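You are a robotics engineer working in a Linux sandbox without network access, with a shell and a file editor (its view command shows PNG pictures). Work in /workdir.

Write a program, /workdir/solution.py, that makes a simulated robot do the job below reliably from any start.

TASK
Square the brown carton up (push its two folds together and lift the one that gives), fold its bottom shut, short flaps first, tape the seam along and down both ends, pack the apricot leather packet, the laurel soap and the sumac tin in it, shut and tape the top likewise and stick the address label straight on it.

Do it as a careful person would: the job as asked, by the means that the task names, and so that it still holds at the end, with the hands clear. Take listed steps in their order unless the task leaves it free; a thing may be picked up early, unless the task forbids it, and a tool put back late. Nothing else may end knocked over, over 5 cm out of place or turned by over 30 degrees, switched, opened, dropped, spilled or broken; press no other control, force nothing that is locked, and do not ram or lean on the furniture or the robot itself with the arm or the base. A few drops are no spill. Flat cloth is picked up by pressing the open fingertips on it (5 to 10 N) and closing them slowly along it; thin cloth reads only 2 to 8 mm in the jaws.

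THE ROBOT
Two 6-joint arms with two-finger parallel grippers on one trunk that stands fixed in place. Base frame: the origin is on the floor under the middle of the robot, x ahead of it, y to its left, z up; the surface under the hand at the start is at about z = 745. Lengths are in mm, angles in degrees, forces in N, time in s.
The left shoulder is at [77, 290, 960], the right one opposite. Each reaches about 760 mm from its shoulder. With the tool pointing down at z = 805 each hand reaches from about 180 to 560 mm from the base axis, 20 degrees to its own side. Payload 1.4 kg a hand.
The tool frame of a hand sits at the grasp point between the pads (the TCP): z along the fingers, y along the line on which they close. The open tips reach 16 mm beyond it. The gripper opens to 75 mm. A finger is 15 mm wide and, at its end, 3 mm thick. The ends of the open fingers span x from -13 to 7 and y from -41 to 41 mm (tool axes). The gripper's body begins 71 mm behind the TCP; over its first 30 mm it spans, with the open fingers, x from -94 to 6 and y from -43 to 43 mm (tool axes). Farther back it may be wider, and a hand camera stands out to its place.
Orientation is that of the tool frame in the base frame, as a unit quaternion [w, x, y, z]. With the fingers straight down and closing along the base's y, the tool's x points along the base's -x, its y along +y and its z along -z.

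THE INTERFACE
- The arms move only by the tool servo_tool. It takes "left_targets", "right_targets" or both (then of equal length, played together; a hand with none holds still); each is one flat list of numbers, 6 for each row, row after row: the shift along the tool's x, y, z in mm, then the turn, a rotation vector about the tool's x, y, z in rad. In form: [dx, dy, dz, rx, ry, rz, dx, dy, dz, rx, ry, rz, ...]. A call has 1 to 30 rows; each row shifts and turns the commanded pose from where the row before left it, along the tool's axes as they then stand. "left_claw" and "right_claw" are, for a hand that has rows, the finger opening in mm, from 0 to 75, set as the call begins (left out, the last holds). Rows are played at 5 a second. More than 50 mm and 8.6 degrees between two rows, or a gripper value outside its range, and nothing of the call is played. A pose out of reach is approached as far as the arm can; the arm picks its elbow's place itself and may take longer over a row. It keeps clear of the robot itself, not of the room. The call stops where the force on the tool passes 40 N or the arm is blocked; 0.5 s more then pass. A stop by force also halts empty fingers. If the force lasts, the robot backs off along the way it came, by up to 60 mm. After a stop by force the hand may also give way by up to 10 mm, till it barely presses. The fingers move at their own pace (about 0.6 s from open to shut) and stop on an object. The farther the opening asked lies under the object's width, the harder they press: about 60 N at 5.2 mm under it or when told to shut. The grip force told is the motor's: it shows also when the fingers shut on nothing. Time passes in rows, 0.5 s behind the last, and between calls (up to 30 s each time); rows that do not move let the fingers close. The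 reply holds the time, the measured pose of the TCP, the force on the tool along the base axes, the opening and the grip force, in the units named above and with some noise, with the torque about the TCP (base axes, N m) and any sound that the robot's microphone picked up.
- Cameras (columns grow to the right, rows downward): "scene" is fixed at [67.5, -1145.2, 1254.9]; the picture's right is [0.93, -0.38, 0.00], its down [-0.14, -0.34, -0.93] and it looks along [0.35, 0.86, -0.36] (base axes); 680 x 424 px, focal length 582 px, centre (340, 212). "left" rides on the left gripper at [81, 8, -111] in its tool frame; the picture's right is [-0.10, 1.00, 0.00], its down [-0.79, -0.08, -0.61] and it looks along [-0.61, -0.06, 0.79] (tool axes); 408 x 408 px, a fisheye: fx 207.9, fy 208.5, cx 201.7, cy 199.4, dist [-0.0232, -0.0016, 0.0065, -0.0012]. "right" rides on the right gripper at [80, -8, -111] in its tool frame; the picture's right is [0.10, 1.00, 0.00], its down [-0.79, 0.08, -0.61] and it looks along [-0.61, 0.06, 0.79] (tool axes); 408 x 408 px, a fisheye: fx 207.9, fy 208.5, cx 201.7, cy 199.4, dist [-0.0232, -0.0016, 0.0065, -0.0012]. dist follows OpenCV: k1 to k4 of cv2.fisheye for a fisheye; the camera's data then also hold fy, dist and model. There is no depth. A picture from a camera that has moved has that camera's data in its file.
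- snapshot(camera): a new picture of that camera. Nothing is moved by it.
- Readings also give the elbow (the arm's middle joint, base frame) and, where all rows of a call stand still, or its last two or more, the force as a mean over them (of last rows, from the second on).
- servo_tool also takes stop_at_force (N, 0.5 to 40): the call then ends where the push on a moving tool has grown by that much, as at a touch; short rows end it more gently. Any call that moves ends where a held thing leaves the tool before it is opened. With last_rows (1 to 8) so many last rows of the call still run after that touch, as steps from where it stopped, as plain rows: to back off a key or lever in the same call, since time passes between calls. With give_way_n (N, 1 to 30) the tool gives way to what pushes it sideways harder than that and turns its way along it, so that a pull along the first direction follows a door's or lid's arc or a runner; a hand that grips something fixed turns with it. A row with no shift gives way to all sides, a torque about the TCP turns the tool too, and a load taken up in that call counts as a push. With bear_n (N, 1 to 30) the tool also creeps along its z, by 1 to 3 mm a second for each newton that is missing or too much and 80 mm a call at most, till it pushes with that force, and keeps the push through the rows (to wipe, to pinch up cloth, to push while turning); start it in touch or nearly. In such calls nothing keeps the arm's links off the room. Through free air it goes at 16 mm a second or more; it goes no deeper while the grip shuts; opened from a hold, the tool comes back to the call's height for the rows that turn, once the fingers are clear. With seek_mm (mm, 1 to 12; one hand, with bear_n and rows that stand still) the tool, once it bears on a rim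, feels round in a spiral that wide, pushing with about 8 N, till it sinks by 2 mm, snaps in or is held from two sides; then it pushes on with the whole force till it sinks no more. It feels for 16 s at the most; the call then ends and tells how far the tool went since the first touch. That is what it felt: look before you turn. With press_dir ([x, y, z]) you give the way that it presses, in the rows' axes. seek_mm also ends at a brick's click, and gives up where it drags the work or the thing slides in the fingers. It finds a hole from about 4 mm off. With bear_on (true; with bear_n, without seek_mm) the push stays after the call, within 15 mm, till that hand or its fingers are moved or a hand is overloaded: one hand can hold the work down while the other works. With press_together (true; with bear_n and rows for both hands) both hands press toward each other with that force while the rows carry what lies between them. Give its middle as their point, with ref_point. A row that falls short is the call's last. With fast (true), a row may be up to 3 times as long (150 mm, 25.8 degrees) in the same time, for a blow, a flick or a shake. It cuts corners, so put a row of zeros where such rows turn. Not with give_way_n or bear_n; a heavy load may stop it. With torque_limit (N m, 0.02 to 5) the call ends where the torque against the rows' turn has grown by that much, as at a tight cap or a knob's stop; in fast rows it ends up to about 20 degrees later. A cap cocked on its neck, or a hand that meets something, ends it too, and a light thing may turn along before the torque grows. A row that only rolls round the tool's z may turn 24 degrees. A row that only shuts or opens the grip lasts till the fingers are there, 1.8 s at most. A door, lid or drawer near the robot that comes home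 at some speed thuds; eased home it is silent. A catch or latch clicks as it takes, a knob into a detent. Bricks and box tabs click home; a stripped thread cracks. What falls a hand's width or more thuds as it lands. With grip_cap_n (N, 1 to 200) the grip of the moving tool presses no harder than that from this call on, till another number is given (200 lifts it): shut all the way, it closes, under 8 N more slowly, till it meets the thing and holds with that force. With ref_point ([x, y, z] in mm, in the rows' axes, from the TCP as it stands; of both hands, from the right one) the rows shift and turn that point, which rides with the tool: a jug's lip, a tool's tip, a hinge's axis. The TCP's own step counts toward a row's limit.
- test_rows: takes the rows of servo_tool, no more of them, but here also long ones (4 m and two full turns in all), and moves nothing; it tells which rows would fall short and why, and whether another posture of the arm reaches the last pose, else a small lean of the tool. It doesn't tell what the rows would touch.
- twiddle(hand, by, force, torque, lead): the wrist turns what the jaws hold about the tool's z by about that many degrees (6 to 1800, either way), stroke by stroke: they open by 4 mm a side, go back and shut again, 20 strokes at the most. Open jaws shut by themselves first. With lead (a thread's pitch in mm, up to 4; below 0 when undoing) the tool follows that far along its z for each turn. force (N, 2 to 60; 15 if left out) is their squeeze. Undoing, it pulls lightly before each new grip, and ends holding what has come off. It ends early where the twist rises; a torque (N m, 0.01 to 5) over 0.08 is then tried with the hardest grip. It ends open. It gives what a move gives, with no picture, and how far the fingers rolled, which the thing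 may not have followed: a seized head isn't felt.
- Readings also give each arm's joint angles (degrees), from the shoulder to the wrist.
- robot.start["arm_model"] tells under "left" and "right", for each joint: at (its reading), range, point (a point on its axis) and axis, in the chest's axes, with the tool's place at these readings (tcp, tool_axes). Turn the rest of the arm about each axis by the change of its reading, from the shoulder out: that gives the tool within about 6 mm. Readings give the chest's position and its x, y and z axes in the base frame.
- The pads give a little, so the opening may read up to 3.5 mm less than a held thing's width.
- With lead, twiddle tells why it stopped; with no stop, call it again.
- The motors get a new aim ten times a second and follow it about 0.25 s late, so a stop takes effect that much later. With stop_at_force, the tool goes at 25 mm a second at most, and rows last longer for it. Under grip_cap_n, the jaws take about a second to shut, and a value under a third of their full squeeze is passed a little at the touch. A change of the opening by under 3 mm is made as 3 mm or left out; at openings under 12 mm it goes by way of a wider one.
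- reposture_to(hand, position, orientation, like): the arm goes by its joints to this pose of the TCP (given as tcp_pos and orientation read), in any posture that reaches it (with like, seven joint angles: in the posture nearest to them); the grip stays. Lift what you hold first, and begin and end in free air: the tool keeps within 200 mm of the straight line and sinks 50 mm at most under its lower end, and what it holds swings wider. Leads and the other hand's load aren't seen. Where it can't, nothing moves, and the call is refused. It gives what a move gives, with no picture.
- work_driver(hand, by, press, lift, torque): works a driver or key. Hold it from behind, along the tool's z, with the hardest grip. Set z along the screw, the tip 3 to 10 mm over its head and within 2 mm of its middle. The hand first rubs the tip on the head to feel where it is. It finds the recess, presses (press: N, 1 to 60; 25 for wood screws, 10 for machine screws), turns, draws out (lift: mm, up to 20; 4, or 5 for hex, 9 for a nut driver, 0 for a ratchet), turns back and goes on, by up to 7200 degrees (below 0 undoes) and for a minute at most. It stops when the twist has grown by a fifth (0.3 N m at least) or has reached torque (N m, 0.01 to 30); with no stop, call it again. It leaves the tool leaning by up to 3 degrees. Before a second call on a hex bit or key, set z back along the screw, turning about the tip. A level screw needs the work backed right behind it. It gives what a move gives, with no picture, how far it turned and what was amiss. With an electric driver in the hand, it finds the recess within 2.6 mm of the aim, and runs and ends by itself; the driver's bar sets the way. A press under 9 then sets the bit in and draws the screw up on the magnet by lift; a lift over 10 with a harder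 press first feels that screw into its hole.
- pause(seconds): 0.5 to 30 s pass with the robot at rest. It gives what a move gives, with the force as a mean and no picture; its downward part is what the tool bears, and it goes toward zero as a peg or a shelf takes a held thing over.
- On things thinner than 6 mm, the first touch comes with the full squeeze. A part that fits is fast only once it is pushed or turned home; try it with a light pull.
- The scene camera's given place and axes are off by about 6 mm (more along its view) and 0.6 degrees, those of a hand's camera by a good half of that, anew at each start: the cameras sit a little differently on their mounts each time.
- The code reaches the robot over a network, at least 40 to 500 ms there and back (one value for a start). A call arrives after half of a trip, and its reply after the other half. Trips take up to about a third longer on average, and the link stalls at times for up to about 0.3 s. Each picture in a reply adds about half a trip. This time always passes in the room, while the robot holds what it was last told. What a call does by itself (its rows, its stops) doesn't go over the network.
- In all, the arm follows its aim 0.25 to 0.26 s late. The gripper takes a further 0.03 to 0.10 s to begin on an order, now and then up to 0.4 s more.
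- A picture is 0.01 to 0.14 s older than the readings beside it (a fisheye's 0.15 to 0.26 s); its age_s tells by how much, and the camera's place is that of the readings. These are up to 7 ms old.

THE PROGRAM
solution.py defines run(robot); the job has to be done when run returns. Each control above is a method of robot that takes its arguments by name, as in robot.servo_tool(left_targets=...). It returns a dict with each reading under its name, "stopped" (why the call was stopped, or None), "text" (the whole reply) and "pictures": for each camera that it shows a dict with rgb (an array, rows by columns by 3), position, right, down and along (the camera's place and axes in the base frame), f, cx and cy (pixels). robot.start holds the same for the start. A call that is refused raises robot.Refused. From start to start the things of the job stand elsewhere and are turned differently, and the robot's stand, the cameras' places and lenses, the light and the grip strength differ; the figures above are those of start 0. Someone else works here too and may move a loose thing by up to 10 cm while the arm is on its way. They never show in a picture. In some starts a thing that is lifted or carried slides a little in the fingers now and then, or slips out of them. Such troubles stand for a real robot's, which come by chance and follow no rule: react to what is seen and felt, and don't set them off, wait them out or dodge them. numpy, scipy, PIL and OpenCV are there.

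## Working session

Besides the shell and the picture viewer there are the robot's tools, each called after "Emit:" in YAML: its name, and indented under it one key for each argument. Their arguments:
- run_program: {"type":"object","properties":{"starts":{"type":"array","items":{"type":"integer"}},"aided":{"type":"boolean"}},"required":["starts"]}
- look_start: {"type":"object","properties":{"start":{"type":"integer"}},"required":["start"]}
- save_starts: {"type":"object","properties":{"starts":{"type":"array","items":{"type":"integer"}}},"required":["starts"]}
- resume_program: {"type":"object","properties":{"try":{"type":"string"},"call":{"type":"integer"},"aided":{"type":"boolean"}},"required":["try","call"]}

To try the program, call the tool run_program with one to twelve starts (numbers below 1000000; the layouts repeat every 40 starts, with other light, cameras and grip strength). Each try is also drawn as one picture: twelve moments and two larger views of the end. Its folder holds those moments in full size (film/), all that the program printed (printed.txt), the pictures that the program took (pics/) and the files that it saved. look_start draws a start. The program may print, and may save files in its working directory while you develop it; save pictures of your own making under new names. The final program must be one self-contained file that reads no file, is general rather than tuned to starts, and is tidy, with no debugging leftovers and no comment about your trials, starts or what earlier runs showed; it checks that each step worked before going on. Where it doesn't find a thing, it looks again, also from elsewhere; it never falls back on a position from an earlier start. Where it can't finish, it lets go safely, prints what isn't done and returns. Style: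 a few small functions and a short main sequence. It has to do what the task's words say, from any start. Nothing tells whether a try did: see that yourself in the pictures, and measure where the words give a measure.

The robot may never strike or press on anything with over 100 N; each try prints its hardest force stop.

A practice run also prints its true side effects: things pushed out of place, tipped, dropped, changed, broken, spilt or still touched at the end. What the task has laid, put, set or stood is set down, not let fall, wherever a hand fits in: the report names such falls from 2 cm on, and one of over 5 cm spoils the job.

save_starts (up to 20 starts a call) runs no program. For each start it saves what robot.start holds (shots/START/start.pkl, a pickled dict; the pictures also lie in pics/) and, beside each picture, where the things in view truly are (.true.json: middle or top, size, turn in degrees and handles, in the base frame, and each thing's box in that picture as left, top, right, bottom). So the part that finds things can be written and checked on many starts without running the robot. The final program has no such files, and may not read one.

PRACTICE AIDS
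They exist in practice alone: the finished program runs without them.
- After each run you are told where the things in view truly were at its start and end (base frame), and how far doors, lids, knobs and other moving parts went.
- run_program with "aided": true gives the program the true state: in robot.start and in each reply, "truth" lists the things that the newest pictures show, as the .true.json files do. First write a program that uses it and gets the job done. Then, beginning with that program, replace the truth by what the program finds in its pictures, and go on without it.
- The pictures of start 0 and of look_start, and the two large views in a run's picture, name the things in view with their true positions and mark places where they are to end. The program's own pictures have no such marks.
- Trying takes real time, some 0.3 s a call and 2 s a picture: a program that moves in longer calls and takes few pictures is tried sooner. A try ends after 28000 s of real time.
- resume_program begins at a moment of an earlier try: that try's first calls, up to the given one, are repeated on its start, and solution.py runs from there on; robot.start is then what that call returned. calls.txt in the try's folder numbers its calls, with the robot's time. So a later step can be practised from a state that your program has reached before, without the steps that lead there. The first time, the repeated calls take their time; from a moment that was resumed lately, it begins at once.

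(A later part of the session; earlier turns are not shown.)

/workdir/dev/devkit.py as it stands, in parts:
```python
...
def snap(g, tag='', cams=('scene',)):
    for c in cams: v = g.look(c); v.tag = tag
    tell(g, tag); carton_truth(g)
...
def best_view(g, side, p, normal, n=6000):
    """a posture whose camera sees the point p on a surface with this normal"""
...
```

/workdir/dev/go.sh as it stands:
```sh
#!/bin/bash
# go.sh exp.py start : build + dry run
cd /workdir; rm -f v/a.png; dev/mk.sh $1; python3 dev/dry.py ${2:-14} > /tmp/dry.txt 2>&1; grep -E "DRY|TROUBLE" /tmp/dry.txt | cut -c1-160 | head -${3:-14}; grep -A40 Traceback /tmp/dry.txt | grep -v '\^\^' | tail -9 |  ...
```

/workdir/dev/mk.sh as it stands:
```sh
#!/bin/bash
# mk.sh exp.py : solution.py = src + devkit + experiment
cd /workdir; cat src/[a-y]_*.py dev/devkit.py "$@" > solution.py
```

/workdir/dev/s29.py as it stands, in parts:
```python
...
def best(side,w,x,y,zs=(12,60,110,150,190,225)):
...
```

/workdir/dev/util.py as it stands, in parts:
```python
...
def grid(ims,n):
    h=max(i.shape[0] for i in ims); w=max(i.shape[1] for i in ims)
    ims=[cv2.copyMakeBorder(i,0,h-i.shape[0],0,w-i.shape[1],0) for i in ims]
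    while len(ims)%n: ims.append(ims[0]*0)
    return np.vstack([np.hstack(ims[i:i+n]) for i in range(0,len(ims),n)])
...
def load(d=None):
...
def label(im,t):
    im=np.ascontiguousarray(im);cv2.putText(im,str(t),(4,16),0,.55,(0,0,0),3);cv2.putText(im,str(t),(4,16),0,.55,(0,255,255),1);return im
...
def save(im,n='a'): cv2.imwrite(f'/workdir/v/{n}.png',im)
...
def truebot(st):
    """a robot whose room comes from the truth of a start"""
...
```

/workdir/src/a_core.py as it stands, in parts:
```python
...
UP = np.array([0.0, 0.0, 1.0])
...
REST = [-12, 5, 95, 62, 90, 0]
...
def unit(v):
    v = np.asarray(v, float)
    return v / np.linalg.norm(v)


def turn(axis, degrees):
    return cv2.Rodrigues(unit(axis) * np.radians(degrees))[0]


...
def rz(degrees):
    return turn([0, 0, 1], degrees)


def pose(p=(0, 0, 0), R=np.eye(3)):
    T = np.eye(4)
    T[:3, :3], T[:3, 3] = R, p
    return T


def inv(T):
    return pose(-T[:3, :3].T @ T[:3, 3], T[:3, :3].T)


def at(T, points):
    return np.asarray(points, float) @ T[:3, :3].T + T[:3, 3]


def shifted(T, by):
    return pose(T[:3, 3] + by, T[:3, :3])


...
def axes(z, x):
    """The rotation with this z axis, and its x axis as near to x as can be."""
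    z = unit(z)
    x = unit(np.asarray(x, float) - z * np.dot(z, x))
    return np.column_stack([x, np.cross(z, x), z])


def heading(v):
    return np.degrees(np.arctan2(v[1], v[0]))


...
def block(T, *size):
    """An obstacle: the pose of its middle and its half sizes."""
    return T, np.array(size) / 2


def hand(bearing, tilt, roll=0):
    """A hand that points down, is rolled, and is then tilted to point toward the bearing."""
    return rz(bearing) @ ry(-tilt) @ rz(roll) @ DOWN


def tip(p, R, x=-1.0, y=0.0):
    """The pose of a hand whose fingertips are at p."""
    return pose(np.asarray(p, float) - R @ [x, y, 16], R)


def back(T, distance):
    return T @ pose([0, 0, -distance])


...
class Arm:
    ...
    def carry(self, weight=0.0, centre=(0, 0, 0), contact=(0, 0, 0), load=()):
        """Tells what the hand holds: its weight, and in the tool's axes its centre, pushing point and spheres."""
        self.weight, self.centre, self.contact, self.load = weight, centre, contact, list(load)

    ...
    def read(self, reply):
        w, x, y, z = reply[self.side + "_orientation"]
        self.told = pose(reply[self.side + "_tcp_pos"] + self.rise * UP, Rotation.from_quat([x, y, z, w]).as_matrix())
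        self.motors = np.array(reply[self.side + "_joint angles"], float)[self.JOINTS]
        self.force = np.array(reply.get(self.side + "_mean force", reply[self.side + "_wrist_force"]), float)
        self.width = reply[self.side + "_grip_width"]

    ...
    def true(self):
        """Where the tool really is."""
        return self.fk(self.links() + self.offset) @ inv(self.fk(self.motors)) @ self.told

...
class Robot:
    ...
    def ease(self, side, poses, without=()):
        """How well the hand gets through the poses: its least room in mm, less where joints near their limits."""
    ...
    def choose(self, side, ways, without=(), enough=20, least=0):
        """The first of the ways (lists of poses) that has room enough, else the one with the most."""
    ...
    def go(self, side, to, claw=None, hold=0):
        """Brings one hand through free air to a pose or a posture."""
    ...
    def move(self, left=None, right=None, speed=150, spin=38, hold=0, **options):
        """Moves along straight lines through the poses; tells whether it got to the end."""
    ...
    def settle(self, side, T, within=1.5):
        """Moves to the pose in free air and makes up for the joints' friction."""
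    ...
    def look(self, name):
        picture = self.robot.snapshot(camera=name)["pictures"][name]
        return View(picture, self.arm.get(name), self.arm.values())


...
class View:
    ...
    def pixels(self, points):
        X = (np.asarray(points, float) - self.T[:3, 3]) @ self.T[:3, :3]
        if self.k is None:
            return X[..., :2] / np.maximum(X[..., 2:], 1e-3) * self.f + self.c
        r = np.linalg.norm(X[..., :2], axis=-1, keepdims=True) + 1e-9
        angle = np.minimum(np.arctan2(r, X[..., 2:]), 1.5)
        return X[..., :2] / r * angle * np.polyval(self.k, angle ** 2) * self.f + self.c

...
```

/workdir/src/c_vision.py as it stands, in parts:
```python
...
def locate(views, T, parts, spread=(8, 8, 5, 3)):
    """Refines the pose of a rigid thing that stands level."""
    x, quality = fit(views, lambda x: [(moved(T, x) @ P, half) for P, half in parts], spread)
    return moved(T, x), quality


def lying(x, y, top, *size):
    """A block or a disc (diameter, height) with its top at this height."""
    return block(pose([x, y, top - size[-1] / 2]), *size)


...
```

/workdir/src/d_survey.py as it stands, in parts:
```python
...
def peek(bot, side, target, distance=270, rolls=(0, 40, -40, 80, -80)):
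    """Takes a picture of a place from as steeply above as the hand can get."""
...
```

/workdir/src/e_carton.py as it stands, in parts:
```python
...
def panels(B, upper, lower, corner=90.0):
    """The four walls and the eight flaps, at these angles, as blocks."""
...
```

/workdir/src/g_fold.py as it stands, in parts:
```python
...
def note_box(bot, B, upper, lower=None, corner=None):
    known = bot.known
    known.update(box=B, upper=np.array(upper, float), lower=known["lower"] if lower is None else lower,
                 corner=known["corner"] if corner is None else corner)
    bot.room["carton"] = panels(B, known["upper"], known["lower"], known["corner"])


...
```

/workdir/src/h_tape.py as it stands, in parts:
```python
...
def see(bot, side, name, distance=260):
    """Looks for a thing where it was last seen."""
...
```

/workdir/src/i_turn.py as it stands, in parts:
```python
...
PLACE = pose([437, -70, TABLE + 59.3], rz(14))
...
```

```bash
cd /workdir; grep -vE "^ +(fit|e gun)" runs/076_start14/printed.txt | head -150 | cut -c1-135 | sed 's/ r \[ *3[78][0-9]\. -3[67].*//; s/l \[ *3[78][0-9]\.  *3[67][0-9][^r]*//' 
```

```text
packet [400.9 384.7 748.2] 9.31056650822504 1.1882354 0.6762613390484328
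packet [404.  386.4 740.7] 9.969888590811578 1.1562899 0.6672922895147353
373 gripped l [398. 388. 770.] e[-3.  2.  0.] a0 P[ 0.2 -0.2  1.1] w50
      soap[ 360 -362  766]y-90t0 B93 C[ 460 -135  802]y-166t90 Fb90 Ft1 Lt0 R87 Rt1 acket[402 394 760]y-169t0 c tin[ 460 -366  763]y-94
width 49.8
379 in l [429. -95. 781.] e[-3.  7. -4.] a1 P[-0.6  0.7  2.8] w50
     Bb90 Bt-1 L87 Lb90 Rb90 acket[443 -89 773]y-166t17
381 down l [430. -96. 778.] e[-2.  6.  4.] a1 P[ 0.4 -1.1 -0.3] w50
     acket[444 -90 769]y-166t17
384 out l [427. -86. 993.] e[-1.  0. -2.] a0 P[-0.2  0.7  1.4] w61
     Rt0 acket[444 -91 762]y-166t0
soap [ 343.6 -369.6  743.1] 89.49511750515629 1.1756687 0.6788717145258557
soap [ 342.3 -367.4  740.8] 89.19627773763145 1.2373031 0.734188802576784
396 gripped r [ 343. -370.  768.] e[ 1.  0. -2.] a1 P[ 0.2 -0.3 -1.2] w46
      soap[ 361 -362  766]y-90t0
  call 397 STOP stopped in row 7 (right hand): the held thing left the tool; the commanded pose is now the measured one
width 28.9
401 in r [414. -40. 791.] e[1. 2. 5.] a1 P[ 0.1 -0.  -0.2] w0
      soap[ 362 -359  766]y-92t0
403 down r [423. -35. 786.] e[ 9.  7. 12.] a3 P[-0.9 -0.4 -1.1] w0
     Lt-3
406 out r [416. -53. 999.] e[-2.  0.  4.] a0 P[ 0.2  0.1 -0.3] w11
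     C[ 460 -136  802]y-166t90 Lt-1
tin [ 442.5 -375.4  740.9] 0.04700599806749204 1.2789491 0.6219476772727365
tin [ 447.3 -373.7  741.3] 0.019244784844880694 1.0007734 0.544889435138503
421 gripped r [ 445. -372.  770.] e[ 4. -1.  3.] a1 P[-0.2  0.2 -0.3] w53
     c tin[ 462 -362  763]y-93t0 e gun[ 426 -496  779]y-4t0
width 53.2
426 in r [474. -26. 782.] e[-1. -0. -1.] a0 P[-0.8 -0.7  1.6] w53
     c tin[485 -15 774]y-54t13
428 down r [477. -25. 779.] e[1. 1. 8.] a1 P[ 0.1  0.2 -0.9] w53
     c tin[487 -14 771]y-54t13
431 out r [453. -44. 991.] e[-1.  0. -2.] a1 P[-0.2 -0.2  0.7] w64
     C[ 459 -132  802]y-165t90 acket[444 -91 762]y-169t0 c tin[487 -11 765]y-54t0
0.4670636558482368 [425.7 -64.7 803.5] 13.50254889809439
checkpoint pack at call 440
440  r [ 376.  -93. 1055.] e[-2. -0.  2.] a0 P[ 0.1 -0.1  0.2] w64
8:-8 23:-15 38:-3 53:9 68:13 83:7 98:-2 113:-3 128:-3 143:-3 158:-7 158:-7 464 free l [493. -59. 809.] e[-2.  0. -3.] a1 P[ 0.3 -0.1  0
     B92 C[ 454 -135  802]y-166t90 Ft0 L88 Lt92 R88 Rt3 acket[439 -94 762]y-169t0 c tin[483 -15 765]y-55t0
13:8 28:0 42:4 57:6 71:6 86:11 100:12 100:-10 115:-15 129:-10 144:-6 158:0 158:-0 493 free l [347. -80. 806.] e[ 2. -3. -3.] a1 P[-0.2 
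     Bt1 C[ 460 -132  802]y-165t90 Rt94 acket[444 -91 762]y-168t0 c tin[486 -13 765]y-54t0
checkpoint fold_short at call 493
493  l [347. -80. 806.] e[ 2. -3. -3.] a1 P[-0.2  0.4  0.1] w3 r [370. -74. 906.] e[-4. -2. -2.] a1 P[0.4 0.3 0.5] w0
12:3 27:2 43:0 59:-1 74:-3 90:-2 90:-1 508 free l [435. -82. 864.] e[ 2.  1. -4.] a0 P[-0.1 -0.3 -0.5] w3 r [ 427. -100.  945.] e[-2. -
     Bt2 C[ 457 -129  802]y-166t90 Ft53 acket[443 -88 762]y-169t0 c tin[486 -10 765]y-55t0
12:4 27:7 43:6 59:13 74:19 90:0 90:0 525 free l [406. -33. 947.] e[-1.  1.  0.] a0 P[ 0.3 -0.4 -0.3] w28 r [ 444. -147.  857.] e[-1. -0
     Bt53 C[ 458 -130  802]y-165t90 acket[443 -88 762]y-168t0 c tin[485 -11 765]y-55t0
0.47716836777617944 [94.6 95.6 54.3 53.4] 92.34298269463676
checkpoint fold_long at call 535
535  l [ 352.   15. 1034.] e[-2.  2.  2.] a0 P[ 0.8 -0.4 -0.8] w28 r [ 333. -119. 1030.] e[-1. -1. -3.] a1 P[-0.2 -0.3  1.3] w70
gun [ 442.4 -498.8  748. ] -5.257033743892725 1.3403757 0.6016419954650382
slid [-0.2 -0.8]
checkpoint take_gun at call 550
550  l [ 352.   15. 1034.] e[-2.  2.  2.] a0 P[ 0.9 -0.4 -1.1] w28 r [ 522. -213.  850.] e[-3.  2. -3.] a1 P[ 0.2 -0.3  0.3] w22
     aflet[ 807 -115  878]y-103t0 e gun[ 485 -211  989]y16t91
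slid [4.2 0.7]
561 [138   4  73] [135.1   0.4   2.9] [ 0.1 -0.1  0.6]
562 [138   4  73] [137.9   0.1   3.8] [ 0.3 -0.1  0.5]
563 [126   4  76] [127.7   2.    1.4] [-2.6 -0.7  1.6]
564 [126   4  76] [128.9   0.7   3.8] [-2.6 -0.7  1.5]
  call 565 heard: rip
565 [125.9   4.   76. ] [125.8   2.    1.9] [-6.  -1.   1.9]
566 [125.9   4.   76. ] [125.6   1.4   1.3] [-6.8 -1.9  3.7]
  call 567 heard: rip
567 [125.9  26.   72. ] [124.7  -0.1  21.1] [-6.4 -1.3  2.4]
568 [125.9  26.   72. ] [124.7   0.   25.7] [-6.5 -1.3  2.5]
  call 569 heard: rip
569 [125.9  46.   68. ] [124.5  -1.3  41.8] [-6.4 -1.   1.9]
570 [125.9  46.   68. ] [124.9  -2.2  43.2] [-6.8 -1.1  2.3]
571 far l [348. -80. 864.] e[-2.  1.  1.] a0 P[  2.5   0.4 -22.5] w74 r [546. -42. 851.] e[-1.  1. -6.] a1 P[-6.3 -2.7  2.3] w22
     Bt90 Ft90 e gun[546 -31 999]y13t89
572 [128.9  52.   65. ] [126.5  -2.9  46.9] [-1.8 -0.6  1.3]
573 [130.9  76.   64. ] [126.    0.8  78.9] [ 0.5  0.2 -0.1]
574 [105.4  80.   65. ] [99.8 -0.5 75.8] [ 0.  -0.2  0.8]
575 [105.4  80.   65. ] [105.9   0.2  81.9] [ 0.1 -0.1  0.6]
  call 576 heard: rip
576 [105.4  71.   65. ] [102.4  -1.   66.4] [-0.4 -0.4 -0.8]
577 [105.4  66.4  65. ] [103.5   1.7  67. ] [-0.7  0.1 -7.1]
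  call 578 heard: rip
578 [77.4 66.4 66. ] [73.8  0.1 67.2] [-1.6 -0.2 -8.4]
slid [3.8 1.3]
  call 582 heard: rip
582 [40.  66.4 50. ] [40.1 -0.4 68.6] [-0.4  0.1 -7.7]
  call 583 heard: rip, rip
583 [-30.   66.4  42. ] [-27.2  -1.8  70.3] [-0.4  0.2 -7.8]
  call 584 heard: rip, rip
584 [-101.    66.4   42. ] [-100.7   -0.7   69.2] [ 1.   1.  -8.8]
589 [-108.    66.9   41. ] [-105.9   -0.5   71.5] [ 3.2  2.1 -5.1]
590 [-130.    64.9   40. ] [-135.9   -0.6   58.5] [ 1.3  0.8 -0.5]
591 [-130.    45.9   39. ] [-133.7    0.4   43.8] [ 3.4  1.9 -2.5]
592 [-127.    45.9   39. ] [-125.4   -0.8   47.3] [ 3.1  1.1 -1.5]
593 [-127.    45.9   39. ] [-125.1   -0.7   46.9] [ 4.   1.7 -2.3]
  call 594 heard: rip
594 [-123.1   45.9   39. ] [-122.6   -2.2   43.6] [ 6.6  1.  -0.9]
595 [-123.1   45.9   39. ] [-122.6   -2.5   44.2] [ 5.9  0.7 -0.3]
  call 596 heard: rip
596 [-123.1   26.9   39. ] [-122.5    4.5   29.9] [ 8.   1.6 -2. ]
597 [-123.1   26.9   39. ] [-123.3    5.2   28.7] [ 8.2  1.4 -2.2]
  call 598 heard: rip
598 [-123.1    8.9   40. ] [-123.6    0.8   13.9] [12.4  4.  -6.3]
599 [-123.1    8.9   40. ] [-123.4    0.6    8.4] [10.1  2.6 -4.3]
600 [-123.1   10.9   48. ] [-124.    -1.2   11.1] [ 5.3  0.8 -1.8]
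  call 601 heard: snap
601 [-125.1   10.9   55. ] [-126.4   -0.9   11.5] [ 5.1  0.9 -1.8]
602 cut l [449. -55. 859.] e[-9.  5. -9.] a3 P[ -1.4  -0.2 -21.1] w75 r [301. -98. 819.] e[-1. -0.  1.] a1 P[ 4.8  2.  -1.8] w22
603 [-143.1   14.9   55. ] [-147.3   -2.    13.1] [ 0.9  0.7 -0.8]
604 [-143.1  104.9   50. ] [-146.8   -0.1  103.7] [ 2.   1.4 -2.2]
605 [-133.1  149.9   44. ] [-137.4   -0.   146.9] [ 0.8  0.5 -0.4]
checkpoint tape at call 607
607  l [402.  79. 920.] e[1. 1. 3.] a0 P[ 1.5 -1.6 -2.5] w75 r [ 290. -100.  955.] e[-4. -2. -3.] a1 P[ 0.8  0.8 -0.5] w22
slid [3.9 1.3]
611 over l [402.  79. 919.] e[0. 1. 3.] a0 P[ 1.3 -1.4 -2.1] w75 r [ 539. -566.  791.] e[-1.  1. -3.] a1 P[ 1.5 -0.6 -0.5] w22
614 down l [402.  79. 919.] e[0. 1. 3.] a0 P[ 1.4 -1.5 -2.3] w75 r [ 357. -522.  771.] e[ 1. -2.  4.] a1 P[ 1.3 -0.1 -1.3] w22
checkpoint put_gun at call 616
616  l [402.  79. 919.] e[0. 1. 3.] a0 P[ 1.4 -1.5 -2.3] w75 r [ 358. -521.  839.] e[ 2. -1.  1.] a1 P[-0.8  0.3  1.2] w50
label [424.6 248.9 749.6] -170.6691467014714 1.1354303 0.5576937627715409
grip [[  0.5   0.4  -0.8  23.8]
 [  0.9  -0.2   0.4 -42.5]
 [ -0.   -0.9  -0.5   8. ]]
627 before l [347. 304. 836.] e[-2.  0.  1.] a1 P[ 3.8 -1.6 -1.5] w26 r [ 358. -522.  840.] e[ 2. -2.  2.] a1 P[-0.1  0.1  0.3] w50
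630 in l [394. 288. 838.] e[-0.  1.  1.] a0 P[ 3.5 -1.5 -1. ] w26 r [ 358. -522.  840.] e[ 2. -2.  2.] a1 P[0.  0.1 0.2] w50
0.4
633 shut l [396. 288. 841.] e[2. 2. 4.] a1 P[ 3.  -1.6 -2.3] w0 r [ 358. -522.  840.] e[ 2. -2.  2.] a1 P[0.  0.1 0.2] w50
     eeder[434 223 787]y-170t0 label[429 255 834]y-170t0
636 0.15 l [394. 294. 851.] e[1. 1. 3.] a0 P[ 2.3 -0.7 -0.3] w0 r [ 358. -522.  840.] e[ 2. -2.  2.] a1 P[0.  0.1 0.2] w50
     label[429 262 838]y-164t22
639 0.4 l [393. 306. 870.] e[1. 3. 4.] a1 P[ 4.1 -2.  -1.6] w0 r [ 358. -522.  840.] e[ 2. -2.  2.] a1 P[0.  0.1 0.1] w50
     label[424 274 848]y-163t26
642 0.7 l [389. 316. 889.] e[-0.  2.  3.] a0 P[ 3.5 -1.6 -1.4] w0 r [ 358. -523.  840.] e[ 2. -2.  2.] a1 P[0.  0.1 0.1] w50
     label[416 287 859]y-163t35
645 1 l [388. 328. 911.] e[1. 2. 3.] a0 P[ 2.7 -1.  -0.8] w0 r [ 358. -523.  840.] e[ 2. -2.  3.] a1 P[0.  0.1 0.1] w50
     label[415 299 880]y-163t35
checkpoint take_label at call 645
645  l [388. 328. 911.] e[1. 2. 3.] a0 P[ 2.7 -1.  -0.8] w0 r [ 358. -523.  840.] e[ 2. -2.  3.] a1 P[0.  0.1 0.1] w50
```

```bash
cd /workdir/dev && python3 -c "
from util import *
V,_,_=load('076')
sel=[v for v in V if v.n>=625]
ims=[]
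for v in sel:
    if v.arm is None:
        uv=v.pixels([415,280,850]); c=cv2.getRectSubPix(v.rgb,(130,130),tuple(map(float,uv))); im=cv2.resize(c[:,:,::-1],(320,320),interpolation=cv2.INTER_CUBIC)
    else: im=v.rgb[20:340,44:364,::-1]
    ims.append(label(im,f'{v.n} {v.tag}'))
save(grid([i for i,v in zip(ims,sel) if v.arm],4))"
```

```text
(no output)
```

View /workdir/v/a.png

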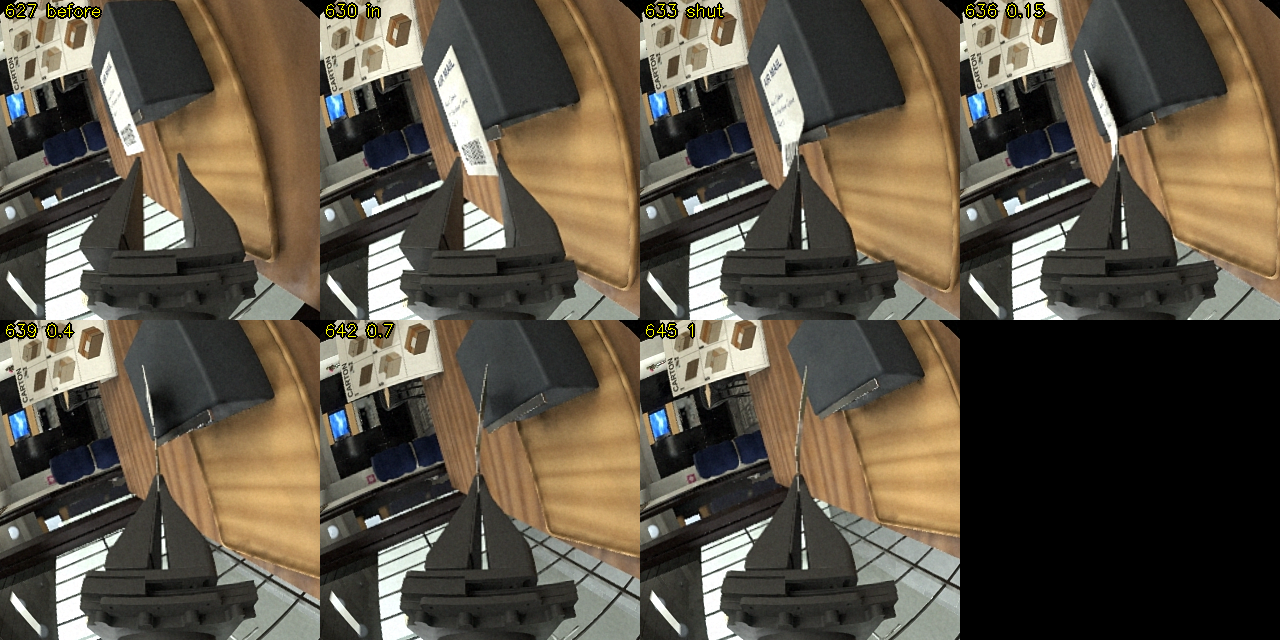

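```bash
cd /workdir; cat > src/k_label.py <<'E'


# ---------------------------------------------------------------- the label

SHEET = [lying(0, 0, 0, 62, 100, 0)]


def dipped(T, angle):
    """The pose of a level hand, one finger above the other, with its fingers pointing down by the angle."""
    return tip(at(T, [-1, 0, 16]), turn(np.cross(UP, T[:3, 2]), angle) @ T[:3, :3])


def take_label(bot):
    """Pinches the corner of the label's free end and peels it off; returns the label's pose in the hand."""
    def ways():
        for dip, about in itertools.product((15, 25, 35, 44), (-65, 80, -80, -50, 65, 95, -95, 50, 110, -110, 122, -122)):
            grip = dipped(tip(at(L, [np.sign(about) * 14, -38, 0]), L[:3, :3] @ hand(90 + about, 90, np.sign(about) * 90)), dip)
            way_in = unit(L[:3, 1] * 1.5 + grip[:3, 2] * [1, 1, 0] * (abs(about) < 100))
            yield [shifted(grip, -32 * way_in), grip, shifted(grip, L[:3, :3] @ [0, -25, 65])]

    see(bot, "left", "label")
    L = bot.known["label"] @ pose([0, 0, 78])
    bot.grip("left", 30)
    bot.room["label"] = [block(L @ pose([0, 37, -36]), 120, 110, 75)]
    before, grip, after = bot.choose("left", ways(), enough=8)
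    print("grip", (inv(L) @ grip)[:3, 2].round(2))
    bot.go("left", before)
    bot.settle("left", before)
    bot.move(left=grip, speed=30, hold=2)
    snap(bot, "in", ("left",))
    bot.grip("left", 0, 6)
    bot.move(left=after, speed=25)
    held = inv(tip(at(grip, [-1, 0, 16]), axes(grip[:3, 2] * [1, 1, 0], grip[:3, 0]))) @ L
    bot.arm["left"].carry(load=[(*at(held, [x, y, 0]), 18) for x in (-17, 17) for y in (-35, 0, 35)])
    snap(bot, "peeled", ("left",))
    return held


def lay_label(bot, held):
    """Holds the label over the left flap, sees with the other camera how it lies, and lowers it square to the seam."""
    def hands(dip):
        B = bot.known["box"]
        T = max((B @ pose([0, 39, 62], rz(about)) @ inv(held) for about in (90, -90)), key=lambda T: -T[:3, 2] @ B[:3, 1])
        rise = 80 * rz(heading(T[:3, 2])) @ [1 - np.cos(np.radians(dip)), 0, np.sin(np.radians(dip))]
        return [shifted(dipped(T, dip), by) for by in (rise + 28 * UP, rise, 0 * UP)]

    left = bot.arm["left"]
    way = bot.choose("left", map(hands, (10, 16, 22, 30, 38)), ("carton",), enough=12)
    dip = np.degrees(np.arcsin(-way[0][2, 2]))
    bot.go("left", shifted(way[0], 30 * UP))
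    bot.settle("left", way[0])
    left.carry()
    views = [peek(bot, "right", at(bot.known["box"], [0, 20, 60]), 230, rolls) for rolls in ((50, 30), (-50, -30))]
    B, quality = locate(views, bot.known["box"], panels(np.eye(4), [90] * 4, [90] * 4, bot.known["corner"]))
    note_box(bot, B, [90] * 4)
    seen, sure = locate(views, left.true() @ held, SHEET, (6, 6, 5, 6))
    print("dip", dip, quality, sure)
    held[:] = inv(left.true()) @ seen
    held[1, 3] = 0
    way = hands(dip)
    bot.settle("left", way[0])
    bot.move(left=way[1], speed=25, hold=1)
    snap(bot, "touch", ("right",))
    bot.move(left=way[2], speed=15, hold=2)
    snap(bot, "down", ("right",))
    return at(inv(B), at(way[2], [-1, 0, 16]))


def smooth_label(bot, pinched):
    """Presses the label's free end down, lets go of the other, and strokes it flat from end to end."""
    def on(x, z):
        return tip(at(B, [x * np.sign(-pinched[0]), 39, z]), B[:3, :3] @ hand(20, 20, -20), x=4)

    B, left = bot.known["box"], bot.arm["left"]
    bot.go("right", on(30, 105), 36)
    bot.arm["right"].carry(contact=(4, 0, 16))
    bot.move(right=on(30, 60), speed=30)
    bot.move(right=on(30, 59), right_push=-6 * UP, hold=2)
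    snap(bot, "press", ("scene", "right"))
    bot.grip("left", 10)
    snap(bot, "open", ("right",))
    bot.move(left=shifted(left.goal, -45 * unit(left.goal[:3, 2] * [1, 1, 0])), speed=20)
    snap(bot, "out", ("scene", "right"))
    bot.move(left=shifted(back(left.goal, 40), 30 * UP))
    bot.go("left", REST)
    for width, xs in ((36, (-48,)), (50, (48,)), (14, (-48, 48))):
        bot.move(right=[on(x, 59) for x in xs], right_claw=width, speed=35)
    bot.move(right=on(48, 62), right_push=0 * UP, hold=1)
    bot.move(right=on(48, 110))
    bot.arm["right"].carry()
    snap(bot, "done", ("scene", "right"))


def stick_label(bot):
    smooth_label(bot, lay_label(bot, take_label(bot)))
E
cat >> dev/devkit.py <<'E'
def inspect(g):
    """pictures of both end walls and the top"""
    B = g.known['box']; g.go('left', REST)
    for side, p, n in (('right', [-114, 0, 10], -B[:3, 0]), ('right', [114, 0, 10], B[:3, 0]), ('right', [0, 0, 59], UP)):
        try: g.go(side, best_view(g, side, at(B, p), n), hold=2); g.look(side).tag = 'inspect'
        except Trouble as e: print(e)
    print([t for t in g.robot.last.get('truth') or [] if 'address' in t['name']])
E
echo "def run(robot): stages(robot, stick_label, inspect, ck='076_start14/ck_put_gun')" > dev/e38.py; dev/go.sh dev/e38.py 14 30; grep -E "^grip|^dip|checkpoint" /tmp/dry.txt
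cd dev; cat > s32.py <<'E'
from util import *
import sys
for st in range(40):
    g=truebot(st); g.known.update(lower=[90]*4,corner=90); note_box(g,shifted(PLACE,[-10,3,0]),[90]*4); del g.room['packet']; g.arm['left'].width=30
    L=g.known['label']@pose([0,0,78]); g.room["label"] = [block(L @ pose([0, 37, -36]), 120, 110, 75)]; best=(-1000,)
    for dip, about in itertools.product((15, 25, 35, 44), (-65, 80, -80, -50, 65, 95, -95, 50, 110, -110, 122, -122)):
        flat=tip(at(L, [np.sign(about) * 14, -38, 0]), L[:3, :3] @ hand(90 + about, 90, np.sign(about) * 90)); grip = dipped(flat, dip)
        way_in = unit(L[:3, 1] * 1.5 + grip[:3, 2] * [1, 1, 0] * (abs(about) < 100))
        e=g.ease('left',[shifted(grip, -32 * way_in), grip, shifted(grip, L[:3, :3] @ [0, -25, 65])])
        if e>best[0]: best=(round(e),dip,about,inv(flat)@L)
        if e>=8: break
    out=[]; B=g.known['box']; held=best[3]
    for dip in (10,16,22,30,38):
        T = max((B @ pose([0, 39, 62], rz(about)) @ inv(held) for about in (90, -90)), key=lambda T: -T[:3, 2] @ B[:3, 1])
        rise = 80 * rz(heading(T[:3, 2])) @ [1 - np.cos(np.radians(dip)), 0, np.sin(np.radians(dip))]
        out.append(round(g.ease('left',[shifted(dipped(T, dip), by) for by in (rise + 28 * UP, rise, 0 * UP)],('carton',))))
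    print(st,best[:3],out)
E
python3 s32.py
```

```text
TROUBLE the left hand cannot reach [468.  90. 909.]
built
grip [-0.8  0.4 -0.4]
dip 9.999999999999998 0.6 0.6
0 (11, 15, 50) [-999, -999, -999, -999, -999]
1 (16, 15, -80) [-999, 31, 48, 40, 34]
2 (-999, 15, -65) [-999, 19, 45, 76, 77]
3 (20, 15, 50) [-999, -999, -999, -999, -999]
4 (-999, 15, -65) [-999, 19, 45, 76, 77]
5 (-999, 15, -65) [-999, 19, 45, 76, 77]
6 (9, 15, -50) [-11, 16, 39, 62, 81]
7 (8, 44, 80) [55, 65, 78, 98, 107]
8 (12, 25, -95) [15, 25, 10, -999, -999]
9 (-999, 15, -65) [-999, 19, 45, 76, 77]
10 (6, 44, -110) [0, -999, -999, -999, -999]
11 (20, 15, 50) [-999, -999, -999, -999, -999]
12 (18, 25, 65) [21, 38, 55, 79, 70]
13 (6, 44, 110) [36, 68, 87, 105, 107]
14 (14, 25, 65) [21, 38, 55, 79, 70]
15 (18, 15, 65) [21, 38, 55, 73, 71]
16 (18, 15, -65) [-999, 19, 45, 76, 77]
17 (17, 15, -50) [-10, 17, 39, 62, 81]
18 (-999, 15, -65) [-999, 19, 45, 76, 77]
19 (9, 35, -65) [-999, 19, 45, 76, 77]
20 (16, 44, 65) [21, 38, 55, 79, 70]
21 (1, 44, -122) [-999, -999, -999, -999, -999]
22 (13, 44, 95) [49, 68, 86, 102, 107]
23 (12, 25, 95) [56, 73, 90, 105, 107]
24 (17, 25, -65) [-999, 19, 45, 76, 77]
25 (13, 35, -95) [14, 25, 10, -999, -999]
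26 (16, 25, 80) [37, 52, 59, 69, 81]
27 (-999, 15, -65) [-999, 19, 45, 76, 77]
28 (13, 44, 95) [57, 78, 96, 105, 107]
29 (12, 25, -95) [15, 25, 10, -999, -999]
30 (-999, 15, -65) [-999, 19, 45, 76, 77]
31 (17, 35, -50) [-11, 16, 39, 62, 81]
32 (12, 15, -65) [-999, 19, 45, 76, 77]
33 (20, 15, 50) [-999, -999, -999, -999, -999]
34 (17, 35, -50) [-11, 16, 39, 62, 81]
35 (20, 15, -50) [-10, 16, 39, 62, 81]
36 (18, 25, -50) [-10, 17, 39, 62, 81]
37 (20, 15, 50) [-999, -999, -999, -999, -999]
38 (6, 44, -110) [0, -999, -999, -999, -999]
39 (6, 44, 110) [36, 76, 101, 105, 107]
```

```bash
cd /workdir/dev; cat > s32.py <<'E'
from util import *
import sys
G=[(-65,-90),(80,90),(-80,-90),(-45,-90),(65,90),(95,90),(-40,90),(-20,-90),(-20,90),(0,90),(0,-90),(110,90),(-95,-90),(122,90),(-108,-90)]
def flat_of(L,about,roll): return tip(at(L, [14*np.clip(about/45,-1,1), -38+4*(abs(about)<30), 0]), L[:3, :3] @ hand(90 + about, 90, roll))
g=truebot(14); g.known.update(lower=[90]*4,corner=90); g.arm['left'].width=0
for dx,dy in ((-10,3),(10,-10)):
  note_box(g,shifted(PLACE,[dx,dy,0]),[90]*4); B=g.known['box']
  for about,roll in G:
    held=inv(flat_of(np.eye(4),about,roll)); out=[]
    for dip in (10,16,22,30,38):
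        T = B @ pose([0, 39, 62], rz(90 if about>30 else -90)) @ inv(held)
        rise = 80 * rz(heading(T[:3, 2])) @ [1 - np.cos(np.radians(dip)), 0, np.sin(np.radians(dip))]
        out.append(round(g.ease('left',[shifted(dipped(T, dip), by) for by in (rise + 28 * UP, rise, 12 * UP)])))
    print(about,roll,out)
for st in range(40):
    g=truebot(st); g.known.update(lower=[90]*4,corner=90); note_box(g,shifted(PLACE,[-10,3,0]),[90]*4); del g.room['packet']; g.arm['left'].width=30
    L=g.known['label']@pose([0,0,78]); g.room["label"] = [block(L @ pose([0, 37, -36]), 120, 110, 75)]; res=[]
    for dip, (about,roll) in itertools.product((15, 25, 35, 45), G):
        grip = dipped(flat_of(L,about,roll), dip)
        way_in = unit(L[:3, 1] * 1.5 + grip[:3, 2] * [1, 1, 0] * (abs(about) < 100))
        e=g.ease('left',[shifted(grip, -32 * way_in), grip, shifted(grip, L[:3, :3] @ [0, -25, 65])])
        if e>=0: res.append(f"{dip}/{about}{'+-'[roll<0]}:{e:.0f}")
        if len(res)>3: break
    print(st,*res)
E
python3 s32.py
```

```text
-65 -90 [-999, 9, 11, 12, 13]
80 90 [7, 9, 11, 12, 13]
-80 -90 [-999, 9, 11, 12, 13]
-45 -90 [2, 8, 11, 12, 13]
65 90 [7, 9, 11, 12, 13]
95 90 [7, 9, 11, 12, 13]
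-40 90 [-999, 9, 11, 12, 13]
-20 -90 [-4, 2, 9, 12, 13]
-20 90 [-5, 2, -999, -999, -999]
0 90 [-999, -999, -999, -999, -999]
0 -90 [-5, 2, 9, 12, 13]
110 90 [7, 9, 11, 12, 13]
-95 -90 [7, 9, 10, -999, -999]
122 90 [7, 9, 11, 12, 13]
-108 -90 [7, -999, -999, -999, -999]
-65 -90 [5, 9, 11, 12, 13]
80 90 [7, 9, 11, 12, 13]
-80 -90 [7, 9, 11, 12, 13]
-45 -90 [2, 8, 11, 12, 13]
65 90 [7, 9, 11, 12, 13]
95 90 [7, 9, 11, 12, 13]
-40 90 [7, 9, 11, 12, 13]
-20 -90 [-4, 2, 9, 12, 13]
-20 90 [-5, 2, 0, -999, -999]
0 90 [-999, -999, -999, -999, -999]
0 -90 [-5, 2, 9, 12, 13]
110 90 [7, 9, 11, 12, 13]
-95 -90 [7, 9, 10, -999, -999]
122 90 [7, 9, 11, 12, 13]
-108 -90 [7, -999, -999, -999, -999]
0 25/80+:16 25/65+:18 25/95+:0 25/110+:1
1 15/-80-:16 15/-95-:12 15/-108-:3 25/-65-:18
2 15/-40+:4 25/-40+:15 25/-20+:15 35/-40+:16
3 15/65+:0 25/80+:16 25/65+:18 25/95+:12
4 15/-40+:10 25/-40+:18 25/-20+:11 25/0-:15
5 15/-40+:2 15/-20-:17 15/-20+:17 15/0+:17
6 15/-45-:20 15/-40+:20 15/-20+:4 15/0-:8
7 45/80+:10
8 15/-108-:3 25/-95-:12 25/-108-:3 35/-80-:8
9 15/-45-:2 15/-40+:10 15/-20-:17 15/-20+:17
10 45/-108-:7
11 15/-20-:3 15/0+:17 15/0-:17 25/-20-:0
12 25/80+:4 25/65+:18 25/95+:12 35/80+:16
13 35/110+:3 45/110+:6 45/122+:1
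14 25/65+:14 35/80+:1 35/65+:17 45/80+:17
15 15/65+:18 25/80+:16 25/65+:18 25/95+:12
16 15/-65-:18 15/-80-:16 25/-65-:18 25/-80-:16
17 15/-45-:20 15/-40+:20 15/-20+:13 15/0+:0
18 15/-40+:18 25/-40+:18 25/-20-:3 25/-20+:15
19 15/-20-:17 25/-45-:3 25/-20-:15 35/-65-:9
20 35/0+:9 45/65+:16 45/-40+:1 45/-20+:5
21
22 25/110+:1 35/110+:3 45/80+:0 45/95+:13
23 15/110+:1 25/95+:12 25/110+:1 35/95+:13
24 15/-45-:19 15/-20-:17 25/-65-:17 25/-45-:18
25 15/-108-:3 25/-108-:3 35/110+:3 35/-95-:13
26 25/80+:16 25/65+:18 25/95+:12 35/80+:16
27 15/-45-:0 15/-40+:8 15/-20-:7 15/-20+:17
28 25/110+:1 25/-108-:3 35/95+:5 35/110+:3
29 15/-108-:3 25/-95-:12 25/-108-:3 35/-95-:13
30 15/-20-:0 15/-20+:17 25/-40+:0 25/-20-:15
31 15/-20-:15 25/-45-:1 25/-20-:15 25/0-:15
32 15/-65-:12 15/-45-:20 15/-20-:1 25/-65-:18
33 15/-20-:3 15/0+:17 15/0-:17 25/-20-:4
34 15/0-:17 25/-40+:18 25/-20-:15 25/0+:0
35 15/-45-:12 15/-40+:20 15/-20+:0 15/0-:17
36 15/-40+:17 15/0-:17 25/-45-:18 25/-40+:18
37 15/-20-:17 15/-20+:17 15/0+:17 15/0-:15
38 35/-108-:0 45/110+:2 45/122+:1 45/-108-:7
39 35/110+:2 45/110+:6 45/122+:1
```

```bash
cd /workdir && python3 - <<'E'
p='src/k_label.py'; s=open(p).read()
s=s.replace('''SHEET = [lying(0, 0, 0, 62, 100, 0)]
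''','''SHEET = [lying(0, 0, 0, 62, 100, 0)]
# The pinches that let the left hand lay the label along the seam: the hand's angle to the label's length, and its roll.
PINCHES = [(-65, -90), (80, 90), (-80, -90), (-45, -90), (65, 90), (95, 90), (-40, 90), (-20, -90), (0, -90),
           (110, 90), (-95, -90), (122, 90), (-108, -90)]
''')
s=s.replace('''        for dip, about in itertools.product((15, 25, 35, 44), (-65, 80, -80, -50, 65, 95, -95, 50, 110, -110, 122, -122)):
            grip = dipped(tip(at(L, [np.sign(about) * 14, -38, 0]), L[:3, :3] @ hand(90 + about, 90, np.sign(about) * 90)), dip)
''','''        for dip, (about, roll) in itertools.product((15, 25, 35, 45), PINCHES):
            corner = [np.clip(about / 3, -14, 14), np.interp(abs(about), [20, 45], [-34, -38]), 0]
            grip = dipped(tip(at(L, corner), L[:3, :3] @ hand(90 + about, 90, roll)), dip)
''')
s=s.replace('''        T = max((B @ pose([0, 39, 62], rz(about)) @ inv(held) for about in (90, -90)), key=lambda T: -T[:3, 2] @ B[:3, 1])
''','''        T = max((B @ pose([0, 39, 60], rz(about)) @ inv(held) for about in (90, -90)),
                key=lambda T: T[:3, 2] @ B[:3, :2] @ [0.4, -1])
''')
s=s.replace("(rise + 28 * UP, rise, 0 * UP)]","(rise + 30 * UP, rise, 12 * UP)]")
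s=s.replace('''map(hands, (10, 16, 22, 30, 38)), ("carton",), enough=12)''','''map(hands, (16, 22, 30, 10)), enough=5, least=-5)''')
s=s.replace('''    left = bot.arm["left"]
    way = bot.choose''','''    left = bot.arm["left"]
    load = left.load
    left.carry()
    way = bot.choose''')
s=s.replace('''    bot.go("left", shifted(way[0], 30 * UP))
    bot.settle("left", way[0])
    left.carry()
''','''    left.carry(load=load)
    bot.go("left", way[0])
    left.carry()
    bot.settle("left", way[0])
''')
s=s.replace("bot.move(left=way[2], speed=15, hold=2)","bot.move(left=shifted(way[2], -12 * UP), speed=15, hold=2)")
open(p,'w').write(s)
E
dev/go.sh dev/e38.py 14 30; grep -E "^grip|^dip|checkpoint" /tmp/dry.txt
```

```text
built
grip [-0.8  0.4 -0.4]
dip 16.0 0.6 0.6
checkpoint stick_label at call 667
checkpoint inspect at call 675
```

Emit:
resume_program:
  try: "076_start14"
  call: 616
  aided: true

```text
start 14: the program ran to its end; ended at 1514 s after 10 calls; force stops 1, the hardest at 50 N; side effects: gift sumac was dropped, not set down; gift soap was dropped, not set down; laurel soap was let fall 10 cm into its place; sumac tin was let fall 17 cm into its place; picture: runs/077_start14/film.png
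truly, at the start (base frame, mm): apricot leather packet middle [402.0, 390.0, 760.0], turned -170.0 degrees; brown carton inside top [446.0, -24.0, 823.0], turned -90.0 degrees; laurel soap middle [360.0, -362.0, 766.0], turned -90.0 degrees; sumac tin middle [460.0, -366.0, 763.0], turned -94.0 degrees; address label middle [427.0, 255.0, 825.0], turned -170.0 degrees; brown carton back bottom flap middle [402.0, -174.0, 756.0], turned to 0.0 degrees (shut 90.0, open 0.0); brown carton right bottom flap middle [406.0, -209.0, 749.0], turned to -0.0 degrees (shut 90.0, open 0.0); brown carton left bottom flap middle [406.0, 11.0, 753.0], turned to 0.0 degrees (shut 90.0, open 0.0); label feeder middle [433.0, 222.0, 787.0], turned -170.0 degrees; brown carton front bottom flap middle [402.0, -24.0, 747.0], turned to 0.0 degrees (shut 90.0, open 0.0); brown carton back wall middle [496.0, -173.0, 756.0], turned to 178.0 degrees (shut 90.0, open 0.0); brown carton right wall middle [496.0, -209.0, 749.0], turned to 2.0 degrees (shut 90.0, open 0.0); brown carton left wall middle [495.0, 12.0, 753.0], turned to 2.0 degrees (shut 90.0, open 0.0); label tray middle [420.0, 297.0, 751.0], turned -170.0 degrees; brown carton back top flap middle [590.0, -173.0, 756.0], turned to 0.0 degrees (shut 90.0, open 0.0); brown carton right top flap middle [586.0, -208.0, 749.0], turned to -0.0 degrees (shut 90.0, open 0.0)
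truly, at the end (base frame, mm): brown carton middle [479.0, -124.0, 802.0], turned -165.0 degrees; laurel soap middle [498.0, -408.0, 779.0], turned -58.0 degrees; brown carton right top flap middle [349.0, -80.0, 892.0], turned to 1.2 degrees (shut 90.0, open 0.0); brown carton front top flap middle [479.0, -123.0, 896.0], turned to 1.4 degrees (shut 90.0, open 0.0); brown carton back top flap middle [434.0, 22.0, 896.0], turned to 0.4 degrees (shut 90.0, open 0.0); red tape gun middle [425.0, -497.0, 779.0], turned -5.0 degrees; brown carton left top flap middle [568.0, -21.0, 892.0], turned to -5.3 degrees (shut 90.0, open 0.0); tape gun tray middle [420.0, -448.0, 751.0], turned -94.0 degrees; brown carton right wall middle [348.0, -80.0, 802.0], turned to 87.4 degrees (shut 90.0, open 0.0); brown carton back wall middle [433.0, 22.0, 802.0], turned to 92.6 degrees (shut 90.0, open 0.0); brown carton left wall middle [564.0, -22.0, 802.0], turned to 87.4 degrees (shut 90.0, open 0.0); pane tray middle [500.0, -403.0, 595.0], turned -90.0 degrees; label feeder middle [433.0, 223.0, 787.0], turned -169.0 degrees; bench tin cupboard right door middle [146.0, -943.0, 465.0], turned to 0.0 degrees (shut 0.0, open 105.0)
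truly, parts that move: brown carton back bottom flap turns from 90 (shut) to 0 (open) degrees: 0 at the start, 0 to 90.3 on the way, 90 at the end; brown carton right bottom flap turns from 90 (shut) to 0 (open) degrees: -0 at the start, -0 to 90.5 on the way, 89.7 at the end; brown carton left bottom flap turns from 90 (shut) to 0 (open) degrees: 0 at the start, 0 to 90 on the way, 89.7 at the end; brown carton front bottom flap turns from 90 (shut) to 0 (open) degrees: 0 at the start, 0 to 90.3 on the way, 90 at the end; brown carton back wall turns from 90 (shut) to 0 (open) degrees: 178 at the start, 92.6 to 178 on the way, 92.6 at the end; brown carton right wall turns from 90 (shut) to 0 (open) degrees: 2 at the start, 2 to 87.4 on the way, 87.4 at the end; brown carton left wall turns from 90 (shut) to 0 (open) degrees: 2 at the start, 2 to 87.4 on the way, 87.4 at the end; brown carton back top flap turns from 90 (shut) to 0 (open) degrees: 0 at the start, -1.4 to 0.4 on the way, 0.4 at the end
      fit [618, 620] [  3.7 -12.5  -3.2  -0.3] 0.41
label [487.3 200.4 744.7] 98.794700402732 0.4275463 0.41441419425805026
grip [-1.  -0.1 -0.3]
  call 623 STOP ["left hand out of reach, approached as far as the arm can: row 6 (row 6: the arm can't take that pose from this posture; short by 9.0 mm and 1.0 degrees)"]
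  call 624 STOP ["left hand out of reach, approached as far as the arm can: row 1 (row 1: the arm can't take that pose from this posture; short by 21.0 mm and 6.0 degrees)"]
  call 625 STOP ["left hand out of reach, approached as far as the arm can: row 1 (row 1: the arm can't take that pose from this posture; short by 21.0 mm and 6.0 degrees)"]
TROUBLE the left hand was stopped on its way
626 trouble l [ 393.  -93. 1113.] e[-122. -175.  156.] a50 P[15.1 52.4 37.2] w30 r [ 269. -703.  803.] e[ -88. -183.  -35.] a56 P[ 109.6  -47.6 -130.8] w50
      soap[ 498 -408  779]y-58t90 B93 Bt0 C[ 479 -124  802]y-165t90 Fb90 Ft1 L87 Lt-5 R87 Rt1 acket[463 -82 762]y-165t0 c tin[485 -15 765]y-62t0 e gun[ 425 -497  779]y-5t0 label[427 255 825]y-169t0
```

```bash
cd /workdir; cd dev && python3 -c "
from util import *
V,_,_=load('076')
sel=[v for v in V if v.arm and (getattr(v,'tag','') in ('in','out') and v.n<440 or 433<v.n<441 or v.n in (368,392,417))]
save(grid([label(v.rgb[0:320,44:364,::-1],f\"{v.n} {getattr(v,'tag','')}\") for v in sel],4))"
```

```text
(no output)
```

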